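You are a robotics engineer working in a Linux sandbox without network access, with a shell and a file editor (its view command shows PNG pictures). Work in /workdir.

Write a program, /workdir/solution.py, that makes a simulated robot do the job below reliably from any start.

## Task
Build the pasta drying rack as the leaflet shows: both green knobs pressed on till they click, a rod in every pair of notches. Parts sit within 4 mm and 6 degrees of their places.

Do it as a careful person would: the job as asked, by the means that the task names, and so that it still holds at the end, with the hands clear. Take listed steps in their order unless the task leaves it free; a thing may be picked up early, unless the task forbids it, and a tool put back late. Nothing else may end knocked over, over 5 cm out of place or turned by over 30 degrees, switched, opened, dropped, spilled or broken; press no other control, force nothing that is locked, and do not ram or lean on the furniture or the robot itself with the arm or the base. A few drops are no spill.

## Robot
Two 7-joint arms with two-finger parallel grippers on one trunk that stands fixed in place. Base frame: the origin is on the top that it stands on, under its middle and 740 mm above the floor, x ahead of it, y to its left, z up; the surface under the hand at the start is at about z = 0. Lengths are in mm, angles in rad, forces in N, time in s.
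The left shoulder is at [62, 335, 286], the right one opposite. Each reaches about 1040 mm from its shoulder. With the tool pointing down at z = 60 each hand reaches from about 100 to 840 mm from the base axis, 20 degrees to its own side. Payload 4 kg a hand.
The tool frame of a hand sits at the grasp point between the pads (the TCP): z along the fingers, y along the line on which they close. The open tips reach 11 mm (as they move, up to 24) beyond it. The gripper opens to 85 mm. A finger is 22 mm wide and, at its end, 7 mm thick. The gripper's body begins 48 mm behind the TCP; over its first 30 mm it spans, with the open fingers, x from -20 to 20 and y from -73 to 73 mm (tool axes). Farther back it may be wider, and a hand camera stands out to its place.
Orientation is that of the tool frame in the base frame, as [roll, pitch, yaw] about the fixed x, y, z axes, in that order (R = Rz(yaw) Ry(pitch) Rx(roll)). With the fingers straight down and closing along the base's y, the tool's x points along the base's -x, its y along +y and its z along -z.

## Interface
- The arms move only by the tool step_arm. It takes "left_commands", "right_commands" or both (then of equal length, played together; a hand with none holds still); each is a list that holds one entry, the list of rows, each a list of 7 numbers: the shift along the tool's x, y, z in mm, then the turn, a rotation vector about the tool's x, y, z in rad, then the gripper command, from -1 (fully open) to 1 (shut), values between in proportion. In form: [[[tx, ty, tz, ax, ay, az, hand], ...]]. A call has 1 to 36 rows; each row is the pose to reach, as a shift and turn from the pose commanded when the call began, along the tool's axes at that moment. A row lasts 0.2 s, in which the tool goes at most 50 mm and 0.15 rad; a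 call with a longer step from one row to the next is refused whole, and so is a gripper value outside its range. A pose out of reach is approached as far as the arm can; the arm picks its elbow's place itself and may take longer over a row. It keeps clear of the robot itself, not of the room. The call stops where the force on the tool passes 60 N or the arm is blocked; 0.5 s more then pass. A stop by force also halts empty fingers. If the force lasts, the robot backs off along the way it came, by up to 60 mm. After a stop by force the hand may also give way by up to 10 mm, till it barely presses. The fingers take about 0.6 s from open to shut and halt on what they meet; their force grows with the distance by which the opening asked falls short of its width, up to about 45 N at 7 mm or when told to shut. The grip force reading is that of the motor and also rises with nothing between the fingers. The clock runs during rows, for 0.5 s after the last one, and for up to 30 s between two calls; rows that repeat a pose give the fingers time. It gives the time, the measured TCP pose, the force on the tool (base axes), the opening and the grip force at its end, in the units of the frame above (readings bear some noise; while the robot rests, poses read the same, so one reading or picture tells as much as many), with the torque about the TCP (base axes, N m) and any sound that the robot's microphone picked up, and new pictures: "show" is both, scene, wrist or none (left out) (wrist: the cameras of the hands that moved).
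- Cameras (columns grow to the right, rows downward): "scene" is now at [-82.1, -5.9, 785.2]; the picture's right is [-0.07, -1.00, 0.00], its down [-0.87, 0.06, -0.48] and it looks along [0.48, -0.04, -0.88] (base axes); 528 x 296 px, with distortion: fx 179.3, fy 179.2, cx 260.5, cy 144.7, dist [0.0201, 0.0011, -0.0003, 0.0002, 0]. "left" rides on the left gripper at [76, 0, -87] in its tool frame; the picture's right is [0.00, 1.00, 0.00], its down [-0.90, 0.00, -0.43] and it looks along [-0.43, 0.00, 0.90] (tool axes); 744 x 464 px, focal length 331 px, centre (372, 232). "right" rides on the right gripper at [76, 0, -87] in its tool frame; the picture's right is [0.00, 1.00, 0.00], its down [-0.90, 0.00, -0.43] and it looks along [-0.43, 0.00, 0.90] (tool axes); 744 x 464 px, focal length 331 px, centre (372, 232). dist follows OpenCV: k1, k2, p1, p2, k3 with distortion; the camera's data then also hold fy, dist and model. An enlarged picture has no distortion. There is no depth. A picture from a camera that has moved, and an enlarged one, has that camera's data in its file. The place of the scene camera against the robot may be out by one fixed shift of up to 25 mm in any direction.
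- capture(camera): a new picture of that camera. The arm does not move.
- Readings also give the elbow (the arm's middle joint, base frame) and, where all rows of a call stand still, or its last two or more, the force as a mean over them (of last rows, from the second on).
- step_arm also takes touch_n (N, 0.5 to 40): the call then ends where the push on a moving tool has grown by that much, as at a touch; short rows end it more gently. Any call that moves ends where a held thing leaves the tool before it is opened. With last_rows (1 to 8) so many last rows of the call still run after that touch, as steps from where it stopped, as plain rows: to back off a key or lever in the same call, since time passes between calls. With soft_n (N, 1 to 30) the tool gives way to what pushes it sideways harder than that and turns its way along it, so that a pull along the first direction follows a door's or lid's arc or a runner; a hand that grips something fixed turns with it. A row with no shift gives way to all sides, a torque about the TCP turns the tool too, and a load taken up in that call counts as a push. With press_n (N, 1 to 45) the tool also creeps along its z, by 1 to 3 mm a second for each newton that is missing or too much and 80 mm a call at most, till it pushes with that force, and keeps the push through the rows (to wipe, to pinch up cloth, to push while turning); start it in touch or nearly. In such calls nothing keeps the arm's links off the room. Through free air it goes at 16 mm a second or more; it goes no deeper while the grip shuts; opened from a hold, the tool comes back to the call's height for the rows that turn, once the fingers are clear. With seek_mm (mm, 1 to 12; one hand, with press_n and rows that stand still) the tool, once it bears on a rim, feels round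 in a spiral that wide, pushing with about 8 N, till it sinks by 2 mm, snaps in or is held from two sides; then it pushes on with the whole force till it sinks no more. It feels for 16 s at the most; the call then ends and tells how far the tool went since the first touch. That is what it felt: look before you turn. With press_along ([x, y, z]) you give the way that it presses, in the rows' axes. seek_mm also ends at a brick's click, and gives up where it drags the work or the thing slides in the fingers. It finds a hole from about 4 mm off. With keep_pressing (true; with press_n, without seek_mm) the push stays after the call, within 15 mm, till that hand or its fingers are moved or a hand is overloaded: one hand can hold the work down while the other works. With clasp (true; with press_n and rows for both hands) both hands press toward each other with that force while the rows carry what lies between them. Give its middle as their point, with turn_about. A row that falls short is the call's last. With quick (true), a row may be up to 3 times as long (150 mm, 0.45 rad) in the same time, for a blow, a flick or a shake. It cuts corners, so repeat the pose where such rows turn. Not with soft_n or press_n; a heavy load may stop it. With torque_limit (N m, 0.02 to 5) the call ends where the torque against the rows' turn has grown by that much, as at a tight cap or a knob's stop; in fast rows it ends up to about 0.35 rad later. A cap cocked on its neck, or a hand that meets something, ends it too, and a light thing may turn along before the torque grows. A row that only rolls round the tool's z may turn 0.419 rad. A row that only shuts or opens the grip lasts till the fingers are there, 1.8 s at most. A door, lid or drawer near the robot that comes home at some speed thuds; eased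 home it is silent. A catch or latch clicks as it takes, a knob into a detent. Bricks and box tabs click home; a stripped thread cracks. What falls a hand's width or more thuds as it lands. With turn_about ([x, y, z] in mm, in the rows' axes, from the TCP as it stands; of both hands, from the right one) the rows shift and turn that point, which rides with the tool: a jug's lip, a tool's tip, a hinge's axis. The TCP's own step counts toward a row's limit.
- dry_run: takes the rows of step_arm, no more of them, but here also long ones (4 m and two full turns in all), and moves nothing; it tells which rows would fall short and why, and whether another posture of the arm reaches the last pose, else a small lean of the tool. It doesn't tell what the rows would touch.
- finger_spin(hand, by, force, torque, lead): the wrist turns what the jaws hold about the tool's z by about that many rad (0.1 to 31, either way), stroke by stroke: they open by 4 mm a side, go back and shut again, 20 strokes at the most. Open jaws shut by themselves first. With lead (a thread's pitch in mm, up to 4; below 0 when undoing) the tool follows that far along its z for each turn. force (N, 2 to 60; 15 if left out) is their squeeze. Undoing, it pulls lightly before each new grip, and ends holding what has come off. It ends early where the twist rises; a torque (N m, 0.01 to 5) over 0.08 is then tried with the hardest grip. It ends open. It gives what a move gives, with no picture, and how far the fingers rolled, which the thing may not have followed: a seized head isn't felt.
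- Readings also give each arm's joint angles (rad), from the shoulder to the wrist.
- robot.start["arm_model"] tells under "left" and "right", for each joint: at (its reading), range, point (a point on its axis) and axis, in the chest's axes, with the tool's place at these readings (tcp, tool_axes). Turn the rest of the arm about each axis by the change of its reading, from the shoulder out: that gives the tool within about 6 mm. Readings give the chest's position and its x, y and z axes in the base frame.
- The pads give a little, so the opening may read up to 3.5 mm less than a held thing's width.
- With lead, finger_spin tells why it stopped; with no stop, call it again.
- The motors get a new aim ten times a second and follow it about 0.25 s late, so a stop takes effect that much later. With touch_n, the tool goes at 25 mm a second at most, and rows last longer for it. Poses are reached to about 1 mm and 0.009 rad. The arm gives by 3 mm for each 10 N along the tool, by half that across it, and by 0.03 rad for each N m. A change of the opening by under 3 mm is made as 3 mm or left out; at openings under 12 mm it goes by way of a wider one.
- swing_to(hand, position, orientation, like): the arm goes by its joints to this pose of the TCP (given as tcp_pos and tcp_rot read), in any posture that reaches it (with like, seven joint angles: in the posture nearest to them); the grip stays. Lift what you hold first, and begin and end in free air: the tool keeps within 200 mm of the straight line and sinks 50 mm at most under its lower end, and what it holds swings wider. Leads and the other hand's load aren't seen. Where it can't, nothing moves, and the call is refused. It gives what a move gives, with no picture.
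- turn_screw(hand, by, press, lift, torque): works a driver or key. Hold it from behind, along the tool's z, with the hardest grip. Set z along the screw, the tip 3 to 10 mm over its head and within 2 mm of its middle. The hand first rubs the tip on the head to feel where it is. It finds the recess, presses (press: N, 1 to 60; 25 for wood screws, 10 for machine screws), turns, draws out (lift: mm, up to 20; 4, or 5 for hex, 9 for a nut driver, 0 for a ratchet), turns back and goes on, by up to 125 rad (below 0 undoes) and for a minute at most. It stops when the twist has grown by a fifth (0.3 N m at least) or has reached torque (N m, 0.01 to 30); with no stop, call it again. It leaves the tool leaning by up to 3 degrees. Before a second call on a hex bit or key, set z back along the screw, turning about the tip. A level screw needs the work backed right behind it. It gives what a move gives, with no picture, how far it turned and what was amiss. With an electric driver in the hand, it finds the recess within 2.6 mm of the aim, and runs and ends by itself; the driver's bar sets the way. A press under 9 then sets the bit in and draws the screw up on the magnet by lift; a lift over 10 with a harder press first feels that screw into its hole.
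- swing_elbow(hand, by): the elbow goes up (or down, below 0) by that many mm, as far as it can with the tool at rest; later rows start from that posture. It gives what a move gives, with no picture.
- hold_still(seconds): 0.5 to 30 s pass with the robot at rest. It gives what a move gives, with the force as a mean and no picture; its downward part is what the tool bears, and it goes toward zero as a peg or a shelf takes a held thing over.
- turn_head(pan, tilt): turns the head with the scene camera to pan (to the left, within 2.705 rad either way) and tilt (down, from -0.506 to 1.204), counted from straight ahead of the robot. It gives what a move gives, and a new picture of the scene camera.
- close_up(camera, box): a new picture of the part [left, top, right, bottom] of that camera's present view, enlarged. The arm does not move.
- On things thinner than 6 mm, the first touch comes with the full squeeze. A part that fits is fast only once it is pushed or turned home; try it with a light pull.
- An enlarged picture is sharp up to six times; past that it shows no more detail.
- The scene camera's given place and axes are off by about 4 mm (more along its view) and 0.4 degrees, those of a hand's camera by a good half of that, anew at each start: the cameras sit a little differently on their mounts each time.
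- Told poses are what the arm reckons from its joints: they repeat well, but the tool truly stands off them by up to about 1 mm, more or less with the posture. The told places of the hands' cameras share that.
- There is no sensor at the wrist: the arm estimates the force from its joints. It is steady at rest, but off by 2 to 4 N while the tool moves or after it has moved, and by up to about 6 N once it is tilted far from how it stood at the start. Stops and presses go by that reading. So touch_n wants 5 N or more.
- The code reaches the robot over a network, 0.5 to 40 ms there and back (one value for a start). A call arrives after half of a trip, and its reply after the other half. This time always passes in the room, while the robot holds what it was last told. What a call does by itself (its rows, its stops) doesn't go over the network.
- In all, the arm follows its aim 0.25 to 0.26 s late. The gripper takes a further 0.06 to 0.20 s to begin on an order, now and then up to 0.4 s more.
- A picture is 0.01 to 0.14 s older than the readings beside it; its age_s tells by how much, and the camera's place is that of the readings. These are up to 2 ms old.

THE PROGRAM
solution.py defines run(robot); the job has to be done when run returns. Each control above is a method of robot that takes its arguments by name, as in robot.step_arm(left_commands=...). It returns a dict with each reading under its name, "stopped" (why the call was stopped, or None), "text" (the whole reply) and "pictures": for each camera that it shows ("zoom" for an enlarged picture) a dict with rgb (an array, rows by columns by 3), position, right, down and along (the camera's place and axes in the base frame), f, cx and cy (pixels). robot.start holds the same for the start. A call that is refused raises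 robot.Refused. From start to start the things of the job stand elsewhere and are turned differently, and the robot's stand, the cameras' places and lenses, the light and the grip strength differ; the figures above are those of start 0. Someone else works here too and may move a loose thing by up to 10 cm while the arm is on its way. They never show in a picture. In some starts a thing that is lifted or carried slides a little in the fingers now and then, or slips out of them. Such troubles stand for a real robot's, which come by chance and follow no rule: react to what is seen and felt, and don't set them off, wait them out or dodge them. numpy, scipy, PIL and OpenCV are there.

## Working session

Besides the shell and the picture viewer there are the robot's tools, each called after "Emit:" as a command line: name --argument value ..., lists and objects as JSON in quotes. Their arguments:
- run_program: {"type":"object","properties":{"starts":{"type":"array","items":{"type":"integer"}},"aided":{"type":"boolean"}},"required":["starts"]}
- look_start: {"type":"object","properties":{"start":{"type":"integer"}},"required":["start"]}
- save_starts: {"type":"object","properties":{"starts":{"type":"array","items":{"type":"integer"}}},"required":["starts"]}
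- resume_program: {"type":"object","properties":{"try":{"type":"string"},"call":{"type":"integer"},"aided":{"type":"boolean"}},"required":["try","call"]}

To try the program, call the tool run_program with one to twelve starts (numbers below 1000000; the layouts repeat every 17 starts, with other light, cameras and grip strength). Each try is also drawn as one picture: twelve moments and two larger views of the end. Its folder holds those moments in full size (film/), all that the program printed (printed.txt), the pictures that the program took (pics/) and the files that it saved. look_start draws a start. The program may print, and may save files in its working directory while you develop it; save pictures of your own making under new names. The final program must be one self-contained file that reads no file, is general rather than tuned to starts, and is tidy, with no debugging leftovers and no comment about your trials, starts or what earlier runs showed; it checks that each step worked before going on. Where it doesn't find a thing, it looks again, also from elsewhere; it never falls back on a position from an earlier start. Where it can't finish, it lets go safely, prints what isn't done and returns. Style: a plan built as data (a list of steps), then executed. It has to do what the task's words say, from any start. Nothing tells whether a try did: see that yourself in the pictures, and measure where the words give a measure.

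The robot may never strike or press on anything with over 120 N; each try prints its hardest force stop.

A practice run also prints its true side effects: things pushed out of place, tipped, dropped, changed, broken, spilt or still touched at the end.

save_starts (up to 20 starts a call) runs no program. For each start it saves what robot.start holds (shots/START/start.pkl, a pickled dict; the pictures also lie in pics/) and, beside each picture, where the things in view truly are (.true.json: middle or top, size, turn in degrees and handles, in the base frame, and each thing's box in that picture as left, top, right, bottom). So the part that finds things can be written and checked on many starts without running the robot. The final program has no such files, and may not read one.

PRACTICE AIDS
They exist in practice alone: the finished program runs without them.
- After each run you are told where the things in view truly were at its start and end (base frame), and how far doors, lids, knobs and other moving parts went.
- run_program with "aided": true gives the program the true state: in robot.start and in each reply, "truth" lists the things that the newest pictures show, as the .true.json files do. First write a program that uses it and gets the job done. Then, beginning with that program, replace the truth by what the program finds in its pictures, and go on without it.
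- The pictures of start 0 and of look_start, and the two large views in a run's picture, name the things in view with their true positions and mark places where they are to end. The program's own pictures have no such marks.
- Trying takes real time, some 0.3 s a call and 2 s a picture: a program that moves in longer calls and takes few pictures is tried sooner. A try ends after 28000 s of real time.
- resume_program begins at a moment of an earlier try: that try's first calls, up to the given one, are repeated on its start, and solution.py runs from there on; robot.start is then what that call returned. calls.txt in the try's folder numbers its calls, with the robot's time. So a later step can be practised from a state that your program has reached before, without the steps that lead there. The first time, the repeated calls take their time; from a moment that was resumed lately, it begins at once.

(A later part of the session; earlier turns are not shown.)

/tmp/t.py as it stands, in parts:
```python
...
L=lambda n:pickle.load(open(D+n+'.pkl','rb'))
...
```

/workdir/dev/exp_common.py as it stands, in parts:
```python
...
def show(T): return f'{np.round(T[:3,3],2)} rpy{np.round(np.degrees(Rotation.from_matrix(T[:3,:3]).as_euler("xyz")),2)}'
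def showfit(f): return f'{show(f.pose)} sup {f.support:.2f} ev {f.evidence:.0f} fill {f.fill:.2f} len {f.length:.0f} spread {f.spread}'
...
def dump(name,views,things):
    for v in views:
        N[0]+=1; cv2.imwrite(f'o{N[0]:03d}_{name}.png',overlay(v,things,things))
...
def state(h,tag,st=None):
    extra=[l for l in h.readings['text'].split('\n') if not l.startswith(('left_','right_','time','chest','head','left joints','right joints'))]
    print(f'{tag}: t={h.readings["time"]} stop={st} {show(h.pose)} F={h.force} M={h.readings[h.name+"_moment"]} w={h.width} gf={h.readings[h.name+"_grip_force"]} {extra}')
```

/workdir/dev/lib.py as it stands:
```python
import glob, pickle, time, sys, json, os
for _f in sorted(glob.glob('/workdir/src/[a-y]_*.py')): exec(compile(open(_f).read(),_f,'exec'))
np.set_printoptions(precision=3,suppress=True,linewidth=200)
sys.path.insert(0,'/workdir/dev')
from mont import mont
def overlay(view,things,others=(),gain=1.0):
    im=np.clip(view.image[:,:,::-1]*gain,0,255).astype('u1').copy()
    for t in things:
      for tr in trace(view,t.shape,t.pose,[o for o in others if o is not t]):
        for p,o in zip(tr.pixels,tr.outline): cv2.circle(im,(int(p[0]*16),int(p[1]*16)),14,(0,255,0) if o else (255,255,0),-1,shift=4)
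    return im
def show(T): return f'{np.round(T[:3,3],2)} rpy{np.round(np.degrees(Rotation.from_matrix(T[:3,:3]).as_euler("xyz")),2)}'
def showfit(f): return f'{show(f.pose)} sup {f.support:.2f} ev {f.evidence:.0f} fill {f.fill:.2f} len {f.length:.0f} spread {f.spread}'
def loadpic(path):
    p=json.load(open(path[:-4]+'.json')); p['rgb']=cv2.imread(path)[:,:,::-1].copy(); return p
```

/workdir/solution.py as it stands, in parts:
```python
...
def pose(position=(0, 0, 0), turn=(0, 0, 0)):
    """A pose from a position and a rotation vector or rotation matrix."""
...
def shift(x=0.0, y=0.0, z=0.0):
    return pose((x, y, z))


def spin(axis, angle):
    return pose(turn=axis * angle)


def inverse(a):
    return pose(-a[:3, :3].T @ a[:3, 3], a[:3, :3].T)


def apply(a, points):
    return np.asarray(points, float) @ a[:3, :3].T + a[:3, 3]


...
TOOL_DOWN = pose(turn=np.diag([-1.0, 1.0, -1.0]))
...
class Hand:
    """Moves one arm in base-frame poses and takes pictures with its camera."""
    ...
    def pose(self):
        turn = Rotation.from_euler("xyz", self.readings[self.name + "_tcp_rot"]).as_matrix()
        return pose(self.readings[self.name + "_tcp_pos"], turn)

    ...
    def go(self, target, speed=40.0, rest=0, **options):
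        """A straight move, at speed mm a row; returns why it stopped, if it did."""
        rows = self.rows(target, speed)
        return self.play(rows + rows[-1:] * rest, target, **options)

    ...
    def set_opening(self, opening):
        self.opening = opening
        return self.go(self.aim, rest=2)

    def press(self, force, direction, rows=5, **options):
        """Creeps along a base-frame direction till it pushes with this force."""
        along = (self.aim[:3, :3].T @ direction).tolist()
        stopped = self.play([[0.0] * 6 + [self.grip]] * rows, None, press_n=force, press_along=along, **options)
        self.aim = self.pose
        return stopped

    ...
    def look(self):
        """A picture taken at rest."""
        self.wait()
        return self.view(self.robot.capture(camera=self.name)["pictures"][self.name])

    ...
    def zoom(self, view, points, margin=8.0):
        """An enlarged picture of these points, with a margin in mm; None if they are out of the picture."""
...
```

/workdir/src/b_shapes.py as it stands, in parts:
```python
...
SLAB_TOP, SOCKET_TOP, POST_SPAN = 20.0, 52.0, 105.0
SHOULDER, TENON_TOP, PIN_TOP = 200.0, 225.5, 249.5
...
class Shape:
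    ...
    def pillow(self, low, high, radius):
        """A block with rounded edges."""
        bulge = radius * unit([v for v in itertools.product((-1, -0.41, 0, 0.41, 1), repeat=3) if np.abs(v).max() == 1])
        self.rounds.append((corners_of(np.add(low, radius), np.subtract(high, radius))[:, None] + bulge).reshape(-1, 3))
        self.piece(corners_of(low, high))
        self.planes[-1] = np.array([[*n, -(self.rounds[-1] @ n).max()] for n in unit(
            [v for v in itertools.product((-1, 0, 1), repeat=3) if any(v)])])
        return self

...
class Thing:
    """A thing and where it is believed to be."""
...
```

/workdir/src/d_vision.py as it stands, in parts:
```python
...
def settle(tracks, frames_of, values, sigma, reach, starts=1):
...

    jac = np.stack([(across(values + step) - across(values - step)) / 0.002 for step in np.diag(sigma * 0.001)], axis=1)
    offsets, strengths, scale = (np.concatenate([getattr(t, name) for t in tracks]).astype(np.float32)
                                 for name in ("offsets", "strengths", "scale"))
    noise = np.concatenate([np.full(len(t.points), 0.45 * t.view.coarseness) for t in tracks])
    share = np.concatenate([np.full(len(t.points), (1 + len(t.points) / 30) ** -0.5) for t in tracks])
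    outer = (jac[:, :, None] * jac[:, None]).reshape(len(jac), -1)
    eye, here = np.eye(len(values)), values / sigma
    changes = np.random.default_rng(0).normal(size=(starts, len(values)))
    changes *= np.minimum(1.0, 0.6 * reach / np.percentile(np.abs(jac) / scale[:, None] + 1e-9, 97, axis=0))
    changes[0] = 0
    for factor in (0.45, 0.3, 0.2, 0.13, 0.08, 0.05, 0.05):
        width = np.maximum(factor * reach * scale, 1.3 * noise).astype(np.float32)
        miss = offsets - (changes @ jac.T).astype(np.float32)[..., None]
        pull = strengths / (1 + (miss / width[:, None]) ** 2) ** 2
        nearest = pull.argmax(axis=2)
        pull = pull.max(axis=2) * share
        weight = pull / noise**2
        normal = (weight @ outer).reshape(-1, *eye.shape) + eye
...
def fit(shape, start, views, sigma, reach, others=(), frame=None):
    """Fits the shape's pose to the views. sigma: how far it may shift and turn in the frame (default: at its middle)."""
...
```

View /workdir/pics/a.png

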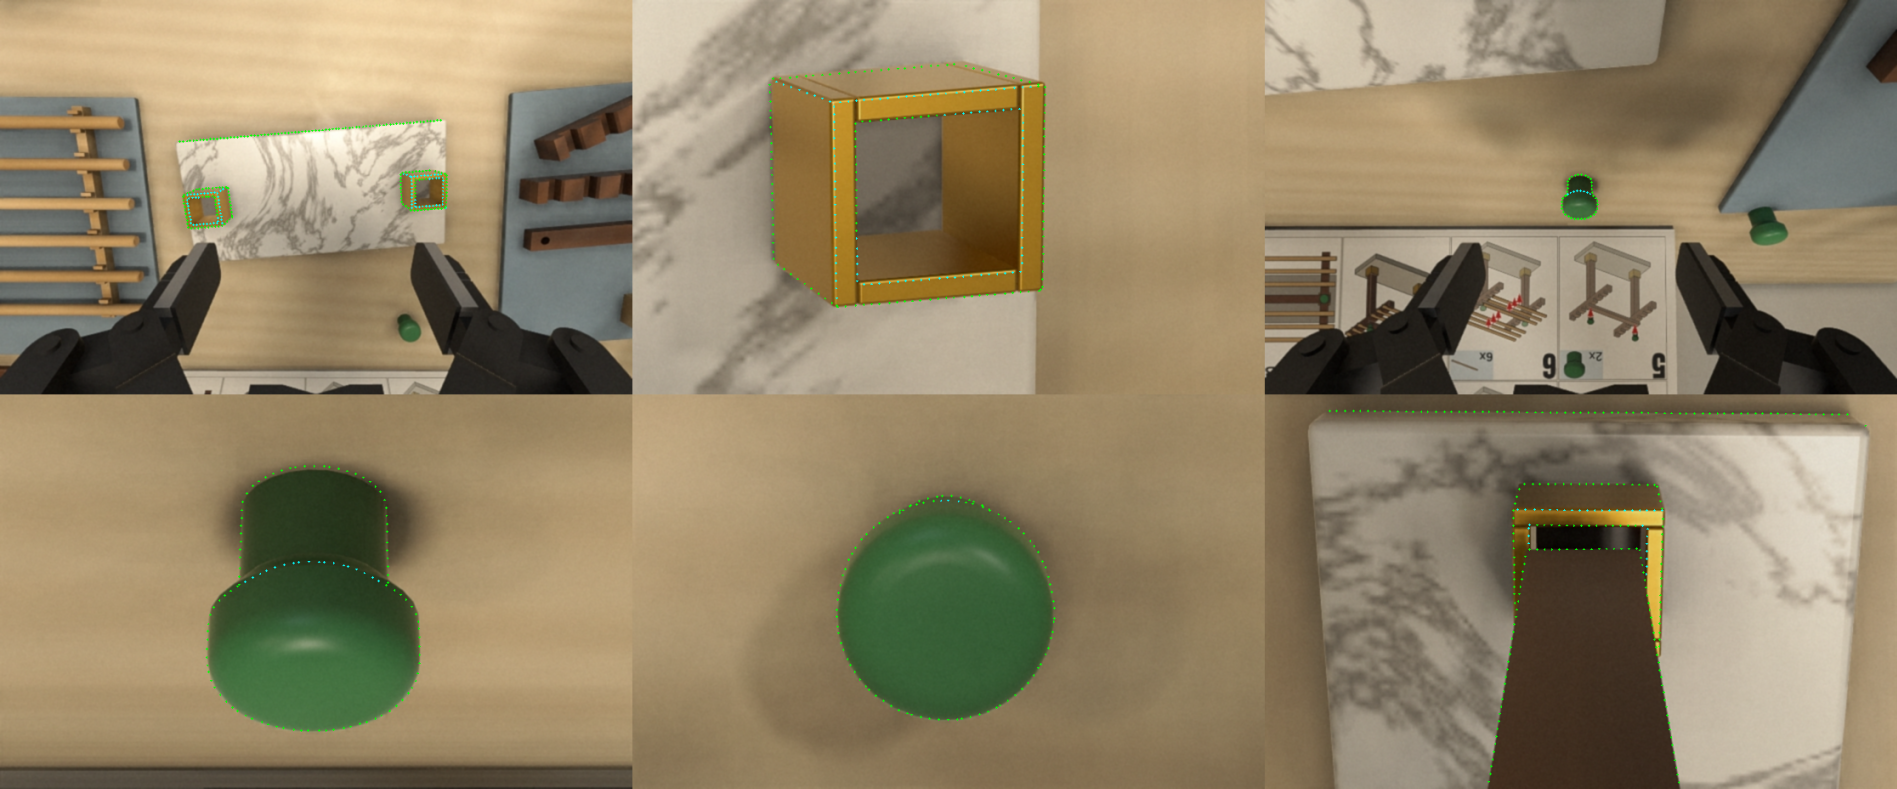

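```bash
cd /workdir; python3 - <<'EOF'
s=open('src/b_shapes.py').read()
s=s.replace("[[*n, -(self.rounds[-1] @ n).max()] for n","[[*n, 0.15 - (self.rounds[-1] @ n).max()] for n")
open('src/b_shapes.py','w').write(s)
s=open('src/d_vision.py').read()
s=s.replace('''    changes = np.random.default_rng(0).normal(size=(starts, len(values)))
    changes *= np.minimum(1.0, 0.6 * reach / np.percentile(np.abs(jac) / scale[:, None] + 1e-9, 97, axis=0))
''','''    modes = np.linalg.eigh(jac.T @ jac)[1]
    extent = np.minimum(1.0, 0.6 * reach / np.percentile(np.abs(jac @ modes) / scale[:, None] + 1e-9, 98, axis=0))
    changes = (np.random.default_rng(0).normal(size=(starts, len(values))) * extent) @ modes.T
''')
open('src/d_vision.py','w').write(s)
EOF
python3 /tmp/t.py | head -8
cat > dev/exp1.py <<'EOF'
def run(robot):
    rd=dict(robot.start); L=Hand(robot,'left',rd); R=Hand(robot,'right',rd); h=L
    L.correction=pose((.5,-.43,-2.6),(.0013,0,.002))
    R.go(shift(330,-450,400)@TOOL_DOWN)
    base=Thing('base',shift(306.5,-72.3,0)@spin(Z,np.radians(-85.1)))
    for k,(px,py,sx) in enumerate([(443,309.5,105),(436.4,384,-105)]):
        post=Thing('post',shift(px,py,8)@spin(Z,np.radians(5+90)))
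        G=shift(0,0,PIN_TOP-42)@TOOL_DOWN
        h.opening=44
        h.go(shift(0,0,110)@post.pose@G)
        h.go(shift(0,0,60)@post.pose@G); st=h.go(post.pose@G); state(h,'down',st)
        h.set_opening(0); state(h,'closed')
        grip=inverse(h.pose)@post.pose
        st=h.go(shift(0,0,70)@h.aim,speed=15); state(h,'lifted',st)
        goal=base.pose@shift(sx*-1,0,SLAB_TOP)@spin(Z,np.pi)
        hover=shift(0,0,32+15)@goal@inverse(grip)
        h.go(shift(400,hover[1,3],290)@pose(turn=h.aim[:3,:3]))
        h.go(hover)
        v=h.look(); post.pose=v.tool@grip
        z=h.zoom(v,apply(post.pose,[[0,0,0],[0,0,-20]]),25)
        f=fit(post.shape,post.pose,[v,z],[3,.7,3,.006,.05,.01],4,frame=v.tool); grip=inverse(v.tool)@f.pose; post.pose=f.pose; print('held',showfit(f),'grip',show(grip))
        f=fit(base.shape,base.pose,[v,z],[3,3,.7,.002,.002,.02],4,[post]); base.pose=f.pose; print('base',showfit(f))
        dump('hover',[v,z],[post,base])
        goal=base.pose@shift(sx*-1,0,SLAB_TOP)@spin(Z,np.pi)
        h.go(shift(0,0,32+4)@goal@inverse(grip),rest=1)
        for j in range(3):
            e=(h.pose@grip)[:2,3]-goal[:2,3]; print('   rel',show(inverse(goal)@h.pose@grip))
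            if np.abs(e).max()<.7: break
            h.go(shift(*-e)@h.aim,rest=1)
        state(h,'before')
        st=h.go(h.aim@shift(0,0,42),touch_n=10); state(h,'insert',st); print('   rel',show(inverse(goal)@h.pose@grip))
        for F in [10,20,35]:
            st=h.press(F,-Z,rows=8); state(h,f'press{F}',st); print('   rel',show(inverse(goal)@h.pose@grip))
        if k==0:
            st=h.go(h.aim@shift(0,0,-8),speed=2); state(h,'pull',st); print('   rel',show(inverse(goal)@h.pose@grip))
            v=h.look(); f=fit(post.shape,h.pose@grip,[v],[3,.7,3,.006,.05,.01],6,[base],frame=v.tool); print('now',showfit(f),show(inverse(v.tool)@f.pose))
            st=h.press(25,-Z,rows=10); state(h,f'press',st); print('   rel',show(inverse(goal)@h.pose@grip))
        h.set_opening(44); state(h,'opened'); h.go(shift(0,0,80)@h.aim); h.go(h.aim@shift(30,0,0))
        v=h.look(); z=h.zoom(v,apply(goal,[[0,0,190],[0,0,250]]),20)
        f=fit(post.shape,goal,[v,z],[.5,.5,2,.03,.03,.05],5,[base],frame=goal); print('placed',showfit(f),'rel',show(inverse(goal)@f.pose)); post.pose=f.pose; dump('placed',[v,z],[post,base])
EOF
cat src/[a-f]_*.py dev/exp_common.py dev/exp1.py > solution.py
```

```text
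[0.133 0.247 5.261]
base [306.18 -72.05   1.15] rpy[  0.2    0.47 -85.02] sup 0.97 ev 1555 fill 0.64 len 1230 spread [0.064 0.052 0.137 0.002 0.001 0.001] 0.1461048126220703
knob [466.63  38.25   0.38] rpy[ 0.38 -0.92 -3.66] sup 0.98 ev 306 fill 0.75 len 280 spread [0.058 0.035 0.06  0.004 0.005 0.049] 0.07298994064331055
arm [290.36 276.08   8.56] rpy[-0.69  0.06 95.11] sup 0.99 ev 1257 fill 0.95 len 629 spread [0.13  0.128 0.191 0.006 0.003 0.002] 0.07665491104125977
bar [352.08 284.14   2.39] rpy[-0.24 -0.02 95.17] sup 0.99 ev 725 fill 0.97 len 492 spread [0.679 0.964 1.103 0.008 0.009 0.007] 0.03921842575073242
post [442.16 310.1    8.27] rpy[0.   0.06 5.54] sup 0.94 ev 764 fill 0.86 len 834 spread [0.136 0.109 0.106 0.001 0.001 0.008] 0.09093904495239258
[ 316.02 -173.97   55.99] rpy[-0.5   0.22 95.35] sup 0.98 ev 360 fill 0.92 len 325 spread [0.177 0.032 0.203 0.    0.001 0.005]
[307.69 -70.36   0.  ] rpy[  0.     0.   -84.83] [306.63 -72.43  -0.02] rpy[  0.12   0.03 -85.16] sup 0.96 ev 990 fill 0.35 len 1007 spread [0.067 0.131 0.347 0.001 0.001 0.001] 0.08734440803527832
```

Emit:
run_program --starts '[0]'

```text
start 0: the program ran to its end; ended at 64 s after 48 calls; force stops 0; side effects: none; picture: runs/006_start0/film.png
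truly, at the start (base frame, mm): marble rack base middle [307.0, -72.0, 26.0], turned -85.0 degrees; rack post middle [436.0, 384.0, 133.0], turned -85.0 degrees; notched arm middle [204.0, 275.0, 21.0], turned -154.0 degrees; rack post middle [443.0, 310.0, 133.0], turned -85.0 degrees; notched arm middle [290.0, 276.0, 21.0], turned 5.0 degrees; tie bar middle [347.0, 281.0, 14.0], turned -85.0 degrees; drying rod middle [235.0, -394.0, 26.0], turned 180.0 degrees; drying rod middle [275.0, -394.0, 26.0], turned 180.0 degrees; drying rod middle [315.0, -394.0, 26.0], turned 180.0 degrees; drying rod middle [355.0, -394.0, 26.0], turned 180.0 degrees; drying rod middle [395.0, -394.0, 26.0], turned 180.0 degrees; drying rod middle [435.0, -394.0, 26.0], turned 180.0 degrees; green knob middle [467.0, 38.0, 13.0], turned 34.0 degrees; green knob middle [498.0, 186.0, 21.0], turned 74.0 degrees; drying rack leaflet middle [631.0, -83.0, 133.0], turned -90.0 degrees; rod board middle [359.0, -394.0, 13.0], turned -90.0 degrees
truly, at the end (base frame, mm): marble rack base middle [307.0, -72.0, 26.0], turned -85.0 degrees; rack post middle [315.0, -176.0, 147.0], turned -85.0 degrees; notched arm middle [204.0, 275.0, 21.0], turned -154.0 degrees; rack post middle [298.0, 33.0, 147.0], turned -85.0 degrees; notched arm middle [290.0, 276.0, 21.0], turned 5.0 degrees; tie bar middle [347.0, 281.0, 14.0], turned -85.0 degrees; drying rod middle [235.0, -394.0, 26.0], turned 180.0 degrees; drying rod middle [275.0, -394.0, 26.0], turned 180.0 degrees; drying rod middle [315.0, -394.0, 26.0], turned 180.0 degrees; drying rod middle [355.0, -394.0, 26.0], turned 180.0 degrees; drying rod middle [395.0, -394.0, 26.0], turned 180.0 degrees; drying rod middle [435.0, -394.0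, 26.0], turned 180.0 degrees; green knob middle [467.0, 38.0, 13.0], turned 34.0 degrees; green knob middle [498.0, 186.0, 21.0], turned 74.0 degrees; rod board middle [359.0, -394.0, 13.0], turned -90.0 degrees; drying rack leaflet middle [631.0, -83.0, 133.0], turned -90.0 degrees
-0.14] w=43.9 gf=0.0 []
placed [297.59  31.95  22.  ] rpy[-0.12  0.3  94.84] sup 0.98 ev 546 fill 0.98 len 469 spread [0.393 0.169 0.285 0.001 0.002 0.004] rel [ 0.02  0.48 -0.05] rpy[-0.12  0.38 -0.  ]
down: t=39.0 stop=None [435.9 383.9 214.4] rpy[179.68   0.   -85.14] F=[0.1 1.2 0.7] M=[-0.13, -0.07, 0.03] w=43.9 gf=0.0 []
closed: t=40.5 stop=None [435.8 383.9 214.6] rpy[179.68   0.   -85.14] F=[0.2 1.3 0.6] M=[-0.09, -0.04, 0.03] w=24.0 gf=44.7 []
lifted: t=42.0 stop=None [436.5 383.7 284.8] rpy[179.79   0.   -85.14] F=[-1.2  0.  -0.2] M=[-0.1, -0.31, -0.15] w=24.0 gf=45.7 []
held [ 315.06 -177.3    67.73] rpy[-0.28  0.2  95.17] sup 0.98 ev 366 fill 0.93 len 311 spread [0.175 0.03  0.189 0.    0.001 0.005] grip [ -0.37  -1.12 206.82] rpy[179.57  -0.16 179.84]
base [306.54 -72.75   2.37] rpy[ -0.03   0.12 -85.13] sup 0.96 ev 954 fill 0.46 len 994 spread [0.057 0.112 0.253 0.001 0.001 0.001]
   rel [ 0.66  0.67 35.33] rpy[ 0.14 -0.19  0.21]
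   rel [-0.07  0.17 34.74] rpy[ 0.14 -0.3   0.21]
before: t=49.7 stop=None [ 316.6 -179.9  263.7] rpy[179.39   0.57 -85.08] F=[ 0.4  2.8 -1. ] M=[-0.49, 0.03, -0.04] w=24.0 gf=45.0 []
insert: t=52.2 stop=stopped in row 2 (left hand): the force on the tool changed by as much as was asked; the commanded pose now lies on the row's line, as far along as the tool got [ 316.7 -179.7  228.5] rpy[179.39   0.57 -85.08] F=[0.1 0.6 1.4] M=[-0.03, 0.24, -0.11] w=24.0 gf=44.9 ["stopped in row 2 (left hand): the force on the tool changed by as much as was asked; the commanded pose now lies on the row's line, as far along as the tool got"]
   rel [ 0.05  0.03 -0.46] rpy[ 0.14 -0.3   0.21]
press10: t=54.4 stop=None [ 316.8 -179.6  228.4] rpy[179.39   0.4  -85.2 ] F=[-0.7  2.3  9. ] M=[0.26, 0.24, -0.17] w=24.0 gf=45.0 []
   rel [-0.48 -0.08 -0.57] rpy[ 0.14 -0.13  0.1 ]
press20: t=56.5 stop=None [ 317.2 -180.1  228.2] rpy[179.45  -0.11 -85.08] F=[-1.4  2.9 19.6] M=[0.13, 0.07, 0.04] w=24.0 gf=45.0 []
   rel [-2.88 -0.64 -0.77] rpy[0.09 0.39 0.21]
press35: t=58.6 stop=None [ 317.4 -182.6  224.6] rpy[179.68  -1.32 -85.2 ] F=[-1.   2.9 32.3] M=[-0.25, 0.18, 0.02] w=24.0 gf=44.7 []
   rel [-9.73 -1.45 -4.31] rpy[-0.14  1.59  0.09]
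opened: t=61.1 stop=None [ 317.4 -182.3  224.8] rpy[179.68  -1.32 -85.2 ] F=[0.  1.2 0. ] M=[-0.23, -0.09, 0.02] w=43.9 gf=0.1 []
placed [ 315.41 -177.36   21.84] rpy[-0.13  0.32 94.87] sup 0.99 ev 646 fill 0.93 len 477 spread [0.349 0.16  0.227 0.001 0.002 0.003] rel [ 0.05  0.04 -0.32] rpy[-0.16  0.43  0.01]
```

```bash
cd /workdir; d=$(ls -d runs/* | tail -1); cat $d/printed.txt | cut -c1-400 | sed 's/the force on the tool changed by as much as was asked; the commanded pose now lies on the row.s line, as far along as the tool got//g'; wc -l $d/calls.txt
```

```text
down: t=6.8 stop=None [442.9 309.5 215. ] rpy[179.79   0.17 -85.03] F=[0.5 0.7 0.8] M=[-0.04, 0.15, -0.12] w=44.9 gf=0.0 []
closed: t=8.4 stop=None [443.  309.3 216.2] rpy[179.79   0.17 -85.03] F=[0.8 0.5 0. ] M=[-0.19, 0.11, -0.19] w=24.0 gf=44.6 []
lifted: t=9.9 stop=None [442.7 309.7 286.2] rpy[179.98   0.23 -85.03] F=[1.3 3.5 0.2] M=[-0.65, 0.12, -0.16] w=24.0 gf=44.6 []
held [296.52  32.82  67.59] rpy[ 0.07 -0.02 94.99] sup 1.00 ev 382 fill 0.95 len 314 spread [0.174 0.027 0.19  0.    0.001 0.005] grip [  0.36   0.23 208.05] rpy[ 180.     -0.24 -179.85]
base [306.93 -72.62   1.91] rpy[  0.     0.08 -85.16] sup 0.95 ev 879 fill 0.68 len 890 spread [0.069 0.102 0.256 0.001 0.001 0.001]
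   rel [-0.39  0.13 35.8 ] rpy[ 0.09  0.03 -0.01]
before: t=15.3 stop=None [298.6  30.9 265.9] rpy[179.91   0.29 -85.03] F=[1.2 1.4 0.9] M=[-0.36, 0.21, 0.04] w=24.0 gf=45.6 []
insert: t=17.8 stop=stopped in row 2 (left hand):  [298.5  31.2 230.2] rpy[179.79   0.4  -84.97] F=[0.3 0.5 1.7] M=[-0.2, 0.04, -0.09] w=24.0 gf=44.8 ["stopped in row 2 (left hand): the force on the tool changed by as much as was asked; the commanded pose now lies on th
   rel [0.29 0.62 0.1 ] rpy[ 0.2  -0.09  0.05]
press10: t=19.9 stop=None [298.8  30.8 230.1] rpy[179.79   0.52 -84.97] F=[-0.5  1.6 10. ] M=[-0.05, 0.16, -0.12] w=24.0 gf=45.1 []
   rel [0.28 0.36 0.01] rpy[ 0.2  -0.2   0.05]
press20: t=22.0 stop=None [298.8  30.5 229.9] rpy[179.98   0.29 -84.97] F=[-0.8  2.3 19.8] M=[-0.07, 0.14, -0.17] w=24.0 gf=44.9 []
   rel [-0.85 -0.28 -0.2 ] rpy[0.02 0.03 0.05]
press35: t=24.1 stop=None [299.4  27.6 223. ] rpy[-179.91   -0.4   -85.08] F=[-1.2  2.3 29.1] M=[-0.22, 0.28, -0.15] w=24.0 gf=44.4 []
   rel [-6.3  -1.06 -7.09] rpy[-0.1   0.71 -0.07]
pull: t=25.6 stop=None [299.5  28.5 223.1] rpy[-179.91   -0.63  -84.97] F=[ 0.1  0.1 11.5] M=[-0.59, 0.01, -0.15] w=24.0 gf=44.4 []
   rel [-6.24 -1.24 -6.98] rpy[-0.1   0.94  0.04]
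now [297.69  32.45  22.  ] rpy[ 0.23 -0.89 94.95] sup 0.99 ev 214 fill 0.95 len 158 spread [0.279 0.03  0.286 0.001 0.003 0.006] [ -6.39   1.3  201.43] rpy[-179.67    1.58 -179.87]
press: t=29.2 stop=None [300.   28.1 223. ] rpy[-179.98   -0.52  -84.97] F=[-1.2  1.3 24.2] M=[-0.32, 0.15, -0.09] w=24.0 gf=44.8 []
   rel [-6.26 -1.45 -7.08] rpy[-0.03  0.83  0.05]
opened: t=31.5 stop=None [299.9  28.  223.2] rpy[179.91  -0.46 -84.97] F=[0.3 1.3 0.1] M=[-0.16, 0.04, -0.14] w=43.9 gf=0.0 []
placed [297.59  31.95  22.  ] rpy[-0.12  0.3  94.84] sup 0.98 ev 546 fill 0.98 len 469 spread [0.393 0.169 0.285 0.001 0.002 0.004] rel [ 0.02  0.48 -0.05] rpy[-0.12  0.38 -0.  ]
down: t=39.0 stop=None [435.9 383.9 214.4] rpy[179.68   0.   -85.14] F=[0.1 1.2 0.7] M=[-0.13, -0.07, 0.03] w=43.9 gf=0.0 []
closed: t=40.5 stop=None [435.8 383.9 214.6] rpy[179.68   0.   -85.14] F=[0.2 1.3 0.6] M=[-0.09, -0.04, 0.03] w=24.0 gf=44.7 []
lifted: t=42.0 stop=None [436.5 383.7 284.8] rpy[179.79   0.   -85.14] F=[-1.2  0.  -0.2] M=[-0.1, -0.31, -0.15] w=24.0 gf=45.7 []
held [ 315.06 -177.3    67.73] rpy[-0.28  0.2  95.17] sup 0.98 ev 366 fill 0.93 len 311 spread [0.175 0.03  0.189 0.    0.001 0.005] grip [ -0.37  -1.12 206.82] rpy[179.57  -0.16 179.84]
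base [306.54 -72.75   2.37] rpy[ -0.03   0.12 -85.13] sup 0.96 ev 954 fill 0.46 len 994 spread [0.057 0.112 0.253 0.001 0.001 0.001]
   rel [ 0.66  0.67 35.33] rpy[ 0.14 -0.19  0.21]
   rel [-0.07  0.17 34.74] rpy[ 0.14 -0.3   0.21]
before: t=49.7 stop=None [ 316.6 -179.9  263.7] rpy[179.39   0.57 -85.08] F=[ 0.4  2.8 -1. ] M=[-0.49, 0.03, -0.04] w=24.0 gf=45.0 []
insert: t=52.2 stop=stopped in row 2 (left hand):  [ 316.7 -179.7  228.5] rpy[179.39   0.57 -85.08] F=[0.1 0.6 1.4] M=[-0.03, 0.24, -0.11] w=24.0 gf=44.9 ["stopped in row 2 (left hand): the force on the tool changed by as much as was asked; the commanded pose now lies o
   rel [ 0.05  0.03 -0.46] rpy[ 0.14 -0.3   0.21]
press10: t=54.4 stop=None [ 316.8 -179.6  228.4] rpy[179.39   0.4  -85.2 ] F=[-0.7  2.3  9. ] M=[0.26, 0.24, -0.17] w=24.0 gf=45.0 []
   rel [-0.48 -0.08 -0.57] rpy[ 0.14 -0.13  0.1 ]
press20: t=56.5 stop=None [ 317.2 -180.1  228.2] rpy[179.45  -0.11 -85.08] F=[-1.4  2.9 19.6] M=[0.13, 0.07, 0.04] w=24.0 gf=45.0 []
   rel [-2.88 -0.64 -0.77] rpy[0.09 0.39 0.21]
press35: t=58.6 stop=None [ 317.4 -182.6  224.6] rpy[179.68  -1.32 -85.2 ] F=[-1.   2.9 32.3] M=[-0.25, 0.18, 0.02] w=24.0 gf=44.7 []
   rel [-9.73 -1.45 -4.31] rpy[-0.14  1.59  0.09]
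opened: t=61.1 stop=None [ 317.4 -182.3  224.8] rpy[179.68  -1.32 -85.2 ] F=[0.  1.2 0. ] M=[-0.23, -0.09, 0.02] w=43.9 gf=0.1 []
placed [ 315.41 -177.36   21.84] rpy[-0.13  0.32 94.87] sup 0.99 ev 646 fill 0.93 len 477 spread [0.349 0.16  0.227 0.001 0.002 0.003] rel [ 0.05  0.04 -0.32] rpy[-0.16  0.43  0.01]
48 runs/006_start0/calls.txt
```

```bash
cd /workdir; ls -la . src dev runs; wc -l src/* dev/*.py; cat src/a_geometry.py src/b_shapes.py
```

```text
.:
total 72
drwxr-xr-x  8 agent agent  4096 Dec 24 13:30 .
drwxr-xr-x 22 root  root   4096 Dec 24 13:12 ..
drwxr-xr-x  2 agent agent  4096 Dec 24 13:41 dev
drwxr-xr-x  2 agent agent  4096 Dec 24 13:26 pics
drwxr-xr-x  7 agent agent  4096 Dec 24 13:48 runs
drwxr-xr-x 19 agent agent  4096 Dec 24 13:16 shots
-rw-r--r--  1 agent agent 37593 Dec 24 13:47 solution.py
drwxr-xr-x  2 agent agent  4096 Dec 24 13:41 src
drwxr-xr-x  3 agent agent  4096 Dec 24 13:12 start0

dev:
total 44
drwxr-xr-x 2 agent agent 4096 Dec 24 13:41 .
drwxr-xr-x 8 agent agent 4096 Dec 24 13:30 ..
-rw-r--r-- 1 agent agent 2144 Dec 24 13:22 base.py
-rw-r--r-- 1 agent agent 2178 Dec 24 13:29 colours.py
-rw-r--r-- 1 agent agent 2725 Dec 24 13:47 exp1.py
-rw-r--r-- 1 agent agent 1383 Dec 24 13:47 exp_common.py
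-rw-r--r-- 1 agent agent  987 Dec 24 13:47 lib.py
-rw-r--r-- 1 agent agent 2705 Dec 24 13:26 meas.pkl
-rw-r--r-- 1 agent agent 6934 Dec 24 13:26 meas.py
-rw-r--r-- 1 agent agent  583 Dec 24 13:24 mont.py

runs:
total 28
drwxr-xr-x 7 agent agent 4096 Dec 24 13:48 .
drwxr-xr-x 8 agent agent 4096 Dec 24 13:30 ..
drwxr-xr-x 4 agent agent 4096 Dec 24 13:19 002_start0
drwxr-xr-x 4 agent agent 4096 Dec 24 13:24 003_start0
drwxr-xr-x 4 agent agent 4096 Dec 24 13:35 004_start0
drwxr-xr-x 4 agent agent 4096 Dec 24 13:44 005_start0
drwxr-xr-x 4 agent agent 4096 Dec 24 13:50 006_start0

src:
total 56
drwxr-xr-x 2 agent agent  4096 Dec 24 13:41 .
drwxr-xr-x 8 agent agent  4096 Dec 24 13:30 ..
-rw-r--r-- 1 agent agent  1638 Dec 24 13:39 a_geometry.py
-rw-r--r-- 1 agent agent  8460 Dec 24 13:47 b_shapes.py
-rw-r--r-- 1 agent agent  4878 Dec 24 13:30 c_kinematics.py
-rw-r--r-- 1 agent agent 13705 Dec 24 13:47 d_vision.py
-rw-r--r-- 1 agent agent  4804 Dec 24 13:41 f_hand.py
   70 src/a_geometry.py
  195 src/b_shapes.py
   88 src/c_kinematics.py
  274 src/d_vision.py
  109 src/f_hand.py
   39 dev/base.py
   34 dev/colours.py
   40 dev/exp1.py
   20 dev/exp_common.py
   15 dev/lib.py
  113 dev/meas.py
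   11 dev/mont.py
 1008 total
import itertools
from dataclasses import dataclass, field

import cv2
import numpy as np
from scipy.spatial import ConvexHull
from scipy.spatial.transform import Rotation

# ----------------------------------------------------------------------------
# Poses (4 x 4 matrices; mm and rad)
# ----------------------------------------------------------------------------

HANDS = ("left", "right")
X, Y, Z = np.eye(3)


def pose(position=(0, 0, 0), turn=(0, 0, 0)):
    """A pose from a position and a rotation vector or rotation matrix."""
    out = np.eye(4)
    turn = np.asarray(turn, float)
    out[:3, :3] = turn if turn.ndim == 2 else cv2.Rodrigues(turn)[0]
    out[:3, 3] = position
    return out


def shift(x=0.0, y=0.0, z=0.0):
    return pose((x, y, z))


def spin(axis, angle):
    return pose(turn=axis * angle)


def inverse(a):
    return pose(-a[:3, :3].T @ a[:3, 3], a[:3, :3].T)


def apply(a, points):
    return np.asarray(points, float) @ a[:3, :3].T + a[:3, 3]


def turn_of(a):
    return Rotation.from_matrix(a[:3, :3]).as_rotvec()


def yaw_of(a):
    return float(np.arctan2(a[1, 0], a[0, 0]))


def gap(a, b):
    """The distance and the angle between two poses."""
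    d = inverse(a) @ b
    return float(np.linalg.norm(d[:3, 3])), float(np.linalg.norm(turn_of(d)))


def blend(a, b, share):
    d = inverse(a) @ b
    return a @ pose(d[:3, 3] * share, turn_of(d) * share)


def unit(v):
    v = np.asarray(v, float)
    return v / np.maximum(np.linalg.norm(v, axis=-1, keepdims=True), 1e-9)


def wrap(angle):
    return (angle + np.pi) % (2 * np.pi) - np.pi


TOOL_DOWN = pose(turn=np.diag([-1.0, 1.0, -1.0]))
# ----------------------------------------------------------------------------
# The kit: sizes of the parts and their shapes
# ----------------------------------------------------------------------------

SLAB_TOP, SOCKET_TOP, POST_SPAN = 20.0, 52.0, 105.0
SHOULDER, TENON_TOP, PIN_TOP = 200.0, 225.5, 249.5
ARM_HEIGHT, NOTCH_FLOOR, BAR_HEIGHT, KNOB_HEIGHT = 26.0, 16.0, 12.0, 26.0
NOTCHES = (-110.0, -75.0, -40.0, 40.0, 75.0, 110.0)
ROD_RADIUS, BOARD_TOP = 6.0, 8.0


def corners_of(low, high):
    return np.array(list(itertools.product(*zip(low, high))), float)


class Shape:
    """A thing in its own frame: convex pieces, and the sharp edges by which it is recognised."""

    def __init__(self, colour=None):
        self.colour = colour
        self.planes = []
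        self.boxes = np.zeros((0, 2, 3))
        self.edges = np.zeros((0, 2, 3))
        self.rounds = []
        self.parts = [self]

    def joined(self, other):
        """A shape of two materials."""
        both = Shape()
        both.parts, both.planes, both.boxes = [self, other], self.planes + other.planes, np.r_[self.boxes, other.boxes]
        return both

    def piece(self, vertices):
        vertices = np.asarray(vertices, float)
        self.planes.append(np.unique(np.round(ConvexHull(vertices).equations, 4), axis=0))
        self.boxes = np.r_[self.boxes, [[vertices.min(axis=0), vertices.max(axis=0)]]]
        return self

    def loop(self, points):
        points = np.asarray(points, float)
        self.edges = np.r_[self.edges, np.stack([points, np.roll(points, -1, axis=0)], axis=1)]
        return self

    def line(self, start, end):
        self.edges = np.r_[self.edges, [[start, end]]]
        return self

    def block(self, low, high, edges=True):
        corners = corners_of(low, high)
        for i, j in itertools.combinations(range(8), 2):
            if edges and i ^ j in (1, 2, 4):
                self.line(corners[i], corners[j])
        return self.piece(corners)

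    def square(self, x, z, side, y=0.0):
        return self.loop([(x + a * side / 2, y + b * side / 2, z) for a, b in ((1, 1), (-1, 1), (-1, -1), (1, -1))])

    def circle(self, x, z, radius):
        return self.loop(self._rings([(radius, z)], 16) + [x, 0, 0])

    def lathe(self, profile, frame=np.eye(4)):
        """A convex piece turned about the frame's z, from (radius, height) pairs."""
        self.rounds.append(apply(frame, self._rings(profile, 48)))
        return self.piece(apply(frame, self._rings(profile, 20)))

    def pillow(self, low, high, radius):
        """A block with rounded edges."""
        bulge = radius * unit([v for v in itertools.product((-1, -0.41, 0, 0.41, 1), repeat=3) if np.abs(v).max() == 1])
        self.rounds.append((corners_of(np.add(low, radius), np.subtract(high, radius))[:, None] + bulge).reshape(-1, 3))
        self.piece(corners_of(low, high))
        self.planes[-1] = np.array([[*n, 0.15 - (self.rounds[-1] @ n).max()] for n in unit(
            [v for v in itertools.product((-1, 0, 1), repeat=3) if any(v)])])
        return self

    @staticmethod
    def _rings(profile, count):
        angles = np.arange(count) * 2 * np.pi / count
        return np.array([(r * np.cos(a), r * np.sin(a), z) for r, z in profile for a in angles])

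    @property
    def bounds(self):
        return self.boxes[:, 0].min(axis=0), self.boxes[:, 1].max(axis=0)

    def blocks(self, starts, end, grow=0.0):
        """Whether the segments from the starts to the end pass through the shape, grown by that much."""
        hit = np.zeros(len(starts), bool)
        for planes in self.planes:
            near = starts @ planes[:, :3].T + planes[:, 3] - grow
            far = planes[:, :3] @ end + planes[:, 3] - grow
            with np.errstate(divide="ignore", invalid="ignore"):
                share = near / (near - far)
            enter = np.where(near > 0, np.where(far < 0, share, 2.0), 0.0).max(axis=1)
            leave = np.where((near <= 0) & (far > 0), share, 1.0).min(axis=1)
            hit |= enter < leave
        return hit

    def distance(self, points):
        """The signed distance from the points to the boxes round the pieces."""
        middle, half = self.boxes.mean(axis=1), (self.boxes[:, 1] - self.boxes[:, 0]) / 2
        out = np.abs(points[:, None] - middle) - half
        return (np.linalg.norm(np.maximum(out, 0), axis=2) + np.minimum(out.max(axis=2), 0)).min(axis=1)


def base_shape():
    sockets = Shape("brass")
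    for x in (-POST_SPAN, POST_SPAN):
        for side in (-1, 1):
            sockets.block((x + side * 12.7, -16, SLAB_TOP), (x + side * 16, 16, SOCKET_TOP), edges=False)
            sockets.block((x - 16, side * 12.7, SLAB_TOP), (x + 16, side * 16, SOCKET_TOP), edges=False)
            for other in (-1, 1):
                sockets.line((x + side * 16, other * 16, SLAB_TOP), (x + side * 16, other * 16, SOCKET_TOP))
        for z, side in ((SOCKET_TOP, 32.1), (SOCKET_TOP, 25.6), (SLAB_TOP, 32.1)):
            sockets.square(x, z, side)
    return Shape("marble").pillow((-135, -65, 0), (135, 65, SLAB_TOP), 2.5).joined(sockets)


def post_shape():
    wood = Shape("walnut").block((-12, -12, 1.5), (12, 12, SHOULDER)).block((-6, -6, SHOULDER), (6, 6, TENON_TOP - 1.5))
    for half, z, narrow_z in ((12, 1.5, 0), (6, TENON_TOP - 1.5, TENON_TOP)):
        wood.piece(np.r_[corners_of((-half, -half, z), (half, half, z)),
                         corners_of((1.5 - half, 1.5 - half, narrow_z), (half - 1.5, half - 1.5, narrow_z))])
        wood.square(0, narrow_z, 2 * half - 3)
    return wood.joined(Shape("brass").lathe([(4, TENON_TOP), (4, PIN_TOP - 1), (3, PIN_TOP)]))


def arm_shape():
    shape = Shape("walnut").block((-128, -11, 0), (128, 11, NOTCH_FLOOR), edges=False)
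    profile = [(-128, 0), (-128, ARM_HEIGHT)]
    for x in NOTCHES:
        flank = [(7.9, ARM_HEIGHT), (6.4, ARM_HEIGHT - 2.2), (6.4, NOTCH_FLOOR)]
        profile += [(x - dx, z) for dx, z in flank] + [(x + dx, z) for dx, z in flank[::-1]]
    profile += [(128, ARM_HEIGHT), (128, 0)]
    for y in (-11, 11):
        shape.loop([(x, y, z) for x, z in profile])
    for x, z in profile:
        if z != ARM_HEIGHT - 2.2:
            shape.line((x, -11, z), (x, 11, z))
    for tooth in [profile[:5]] + [profile[k:k + 6] for k in range(5, 35, 6)] + [profile[-5:]]:
        shape.piece([(x, y, z) for x, z in tooth for y in (-11, 11)])
    return shape.square(0, ARM_HEIGHT, 13.2).square(0, 0, 13.2)


def bar_shape():
    shape = Shape("walnut").block((-120, -11, 0), (120, 11, BAR_HEIGHT))
    for x, z in itertools.product((-POST_SPAN, POST_SPAN), (0, BAR_HEIGHT)):
        shape.circle(x, z, 4.75)
    return shape


def knob_shape():
    crown = [(8.5 + 4 * np.cos(a), KNOB_HEIGHT - 4 + 4 * np.sin(a)) for a in np.linspace(0, np.pi / 2, 5)]
    return Shape("green").lathe([(9, 0), (9, 14)]).lathe([(9, 14), (12.5, 17.5)] + crown)


def rod_shape():
    return Shape("beech").lathe([(5, -135), (ROD_RADIUS, -134), (ROD_RADIUS, 134), (5, 135)], spin(Y, np.pi / 2))


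def fingertip(width):
    """How far the finger tips reach beyond the TCP at this opening."""
    return 24.0 + 57.15 * (np.sqrt(1 - (width / 114.3 - 0.103) ** 2) - 0.9947)


def gripper_shape(width):
    """The fingers and the palm in the tool frame, as far as they can hide things from the camera."""
    shape, half, tip = Shape(), width / 2, fingertip(width)
    for side in (-1, 1):
        outlines = [
            (11, [(half, tip), (half + 7, tip), (half + 7, tip - 38), (half, tip - 38)]),
            (8, [(half + 7, tip - 6), (half + 14, tip - 6), (half + 14, tip - 46), (half + 7, tip - 46)]),
            (15, [(half + 8, tip - 40), (half + 32, tip - 43), (73, -72), (45, -85)]),
            (20, [(half, tip - 39), (half + 14, tip - 44), (22, -85), (6, -85)]),
        ]
        for depth, outline in outlines:
            shape.piece([(x, side * y, z) for y, z in outline for x in (-depth, depth)])
    return shape.block((-20, -24, -90), (20, 24, -48), edges=False)


SHAPES = {"base": base_shape(), "post": post_shape(), "arm": arm_shape(), "bar": bar_shape(),
          "knob": knob_shape(), "rod": rod_shape()}


@dataclass(eq=False)
class Thing:
    """A thing and where it is believed to be."""
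    kind: str
    pose: np.ndarray

    @property
    def shape(self):
        return SHAPES[self.kind]

    @property
    def middle(self):
        return apply(self.pose, np.mean(self.shape.bounds, axis=0))
```

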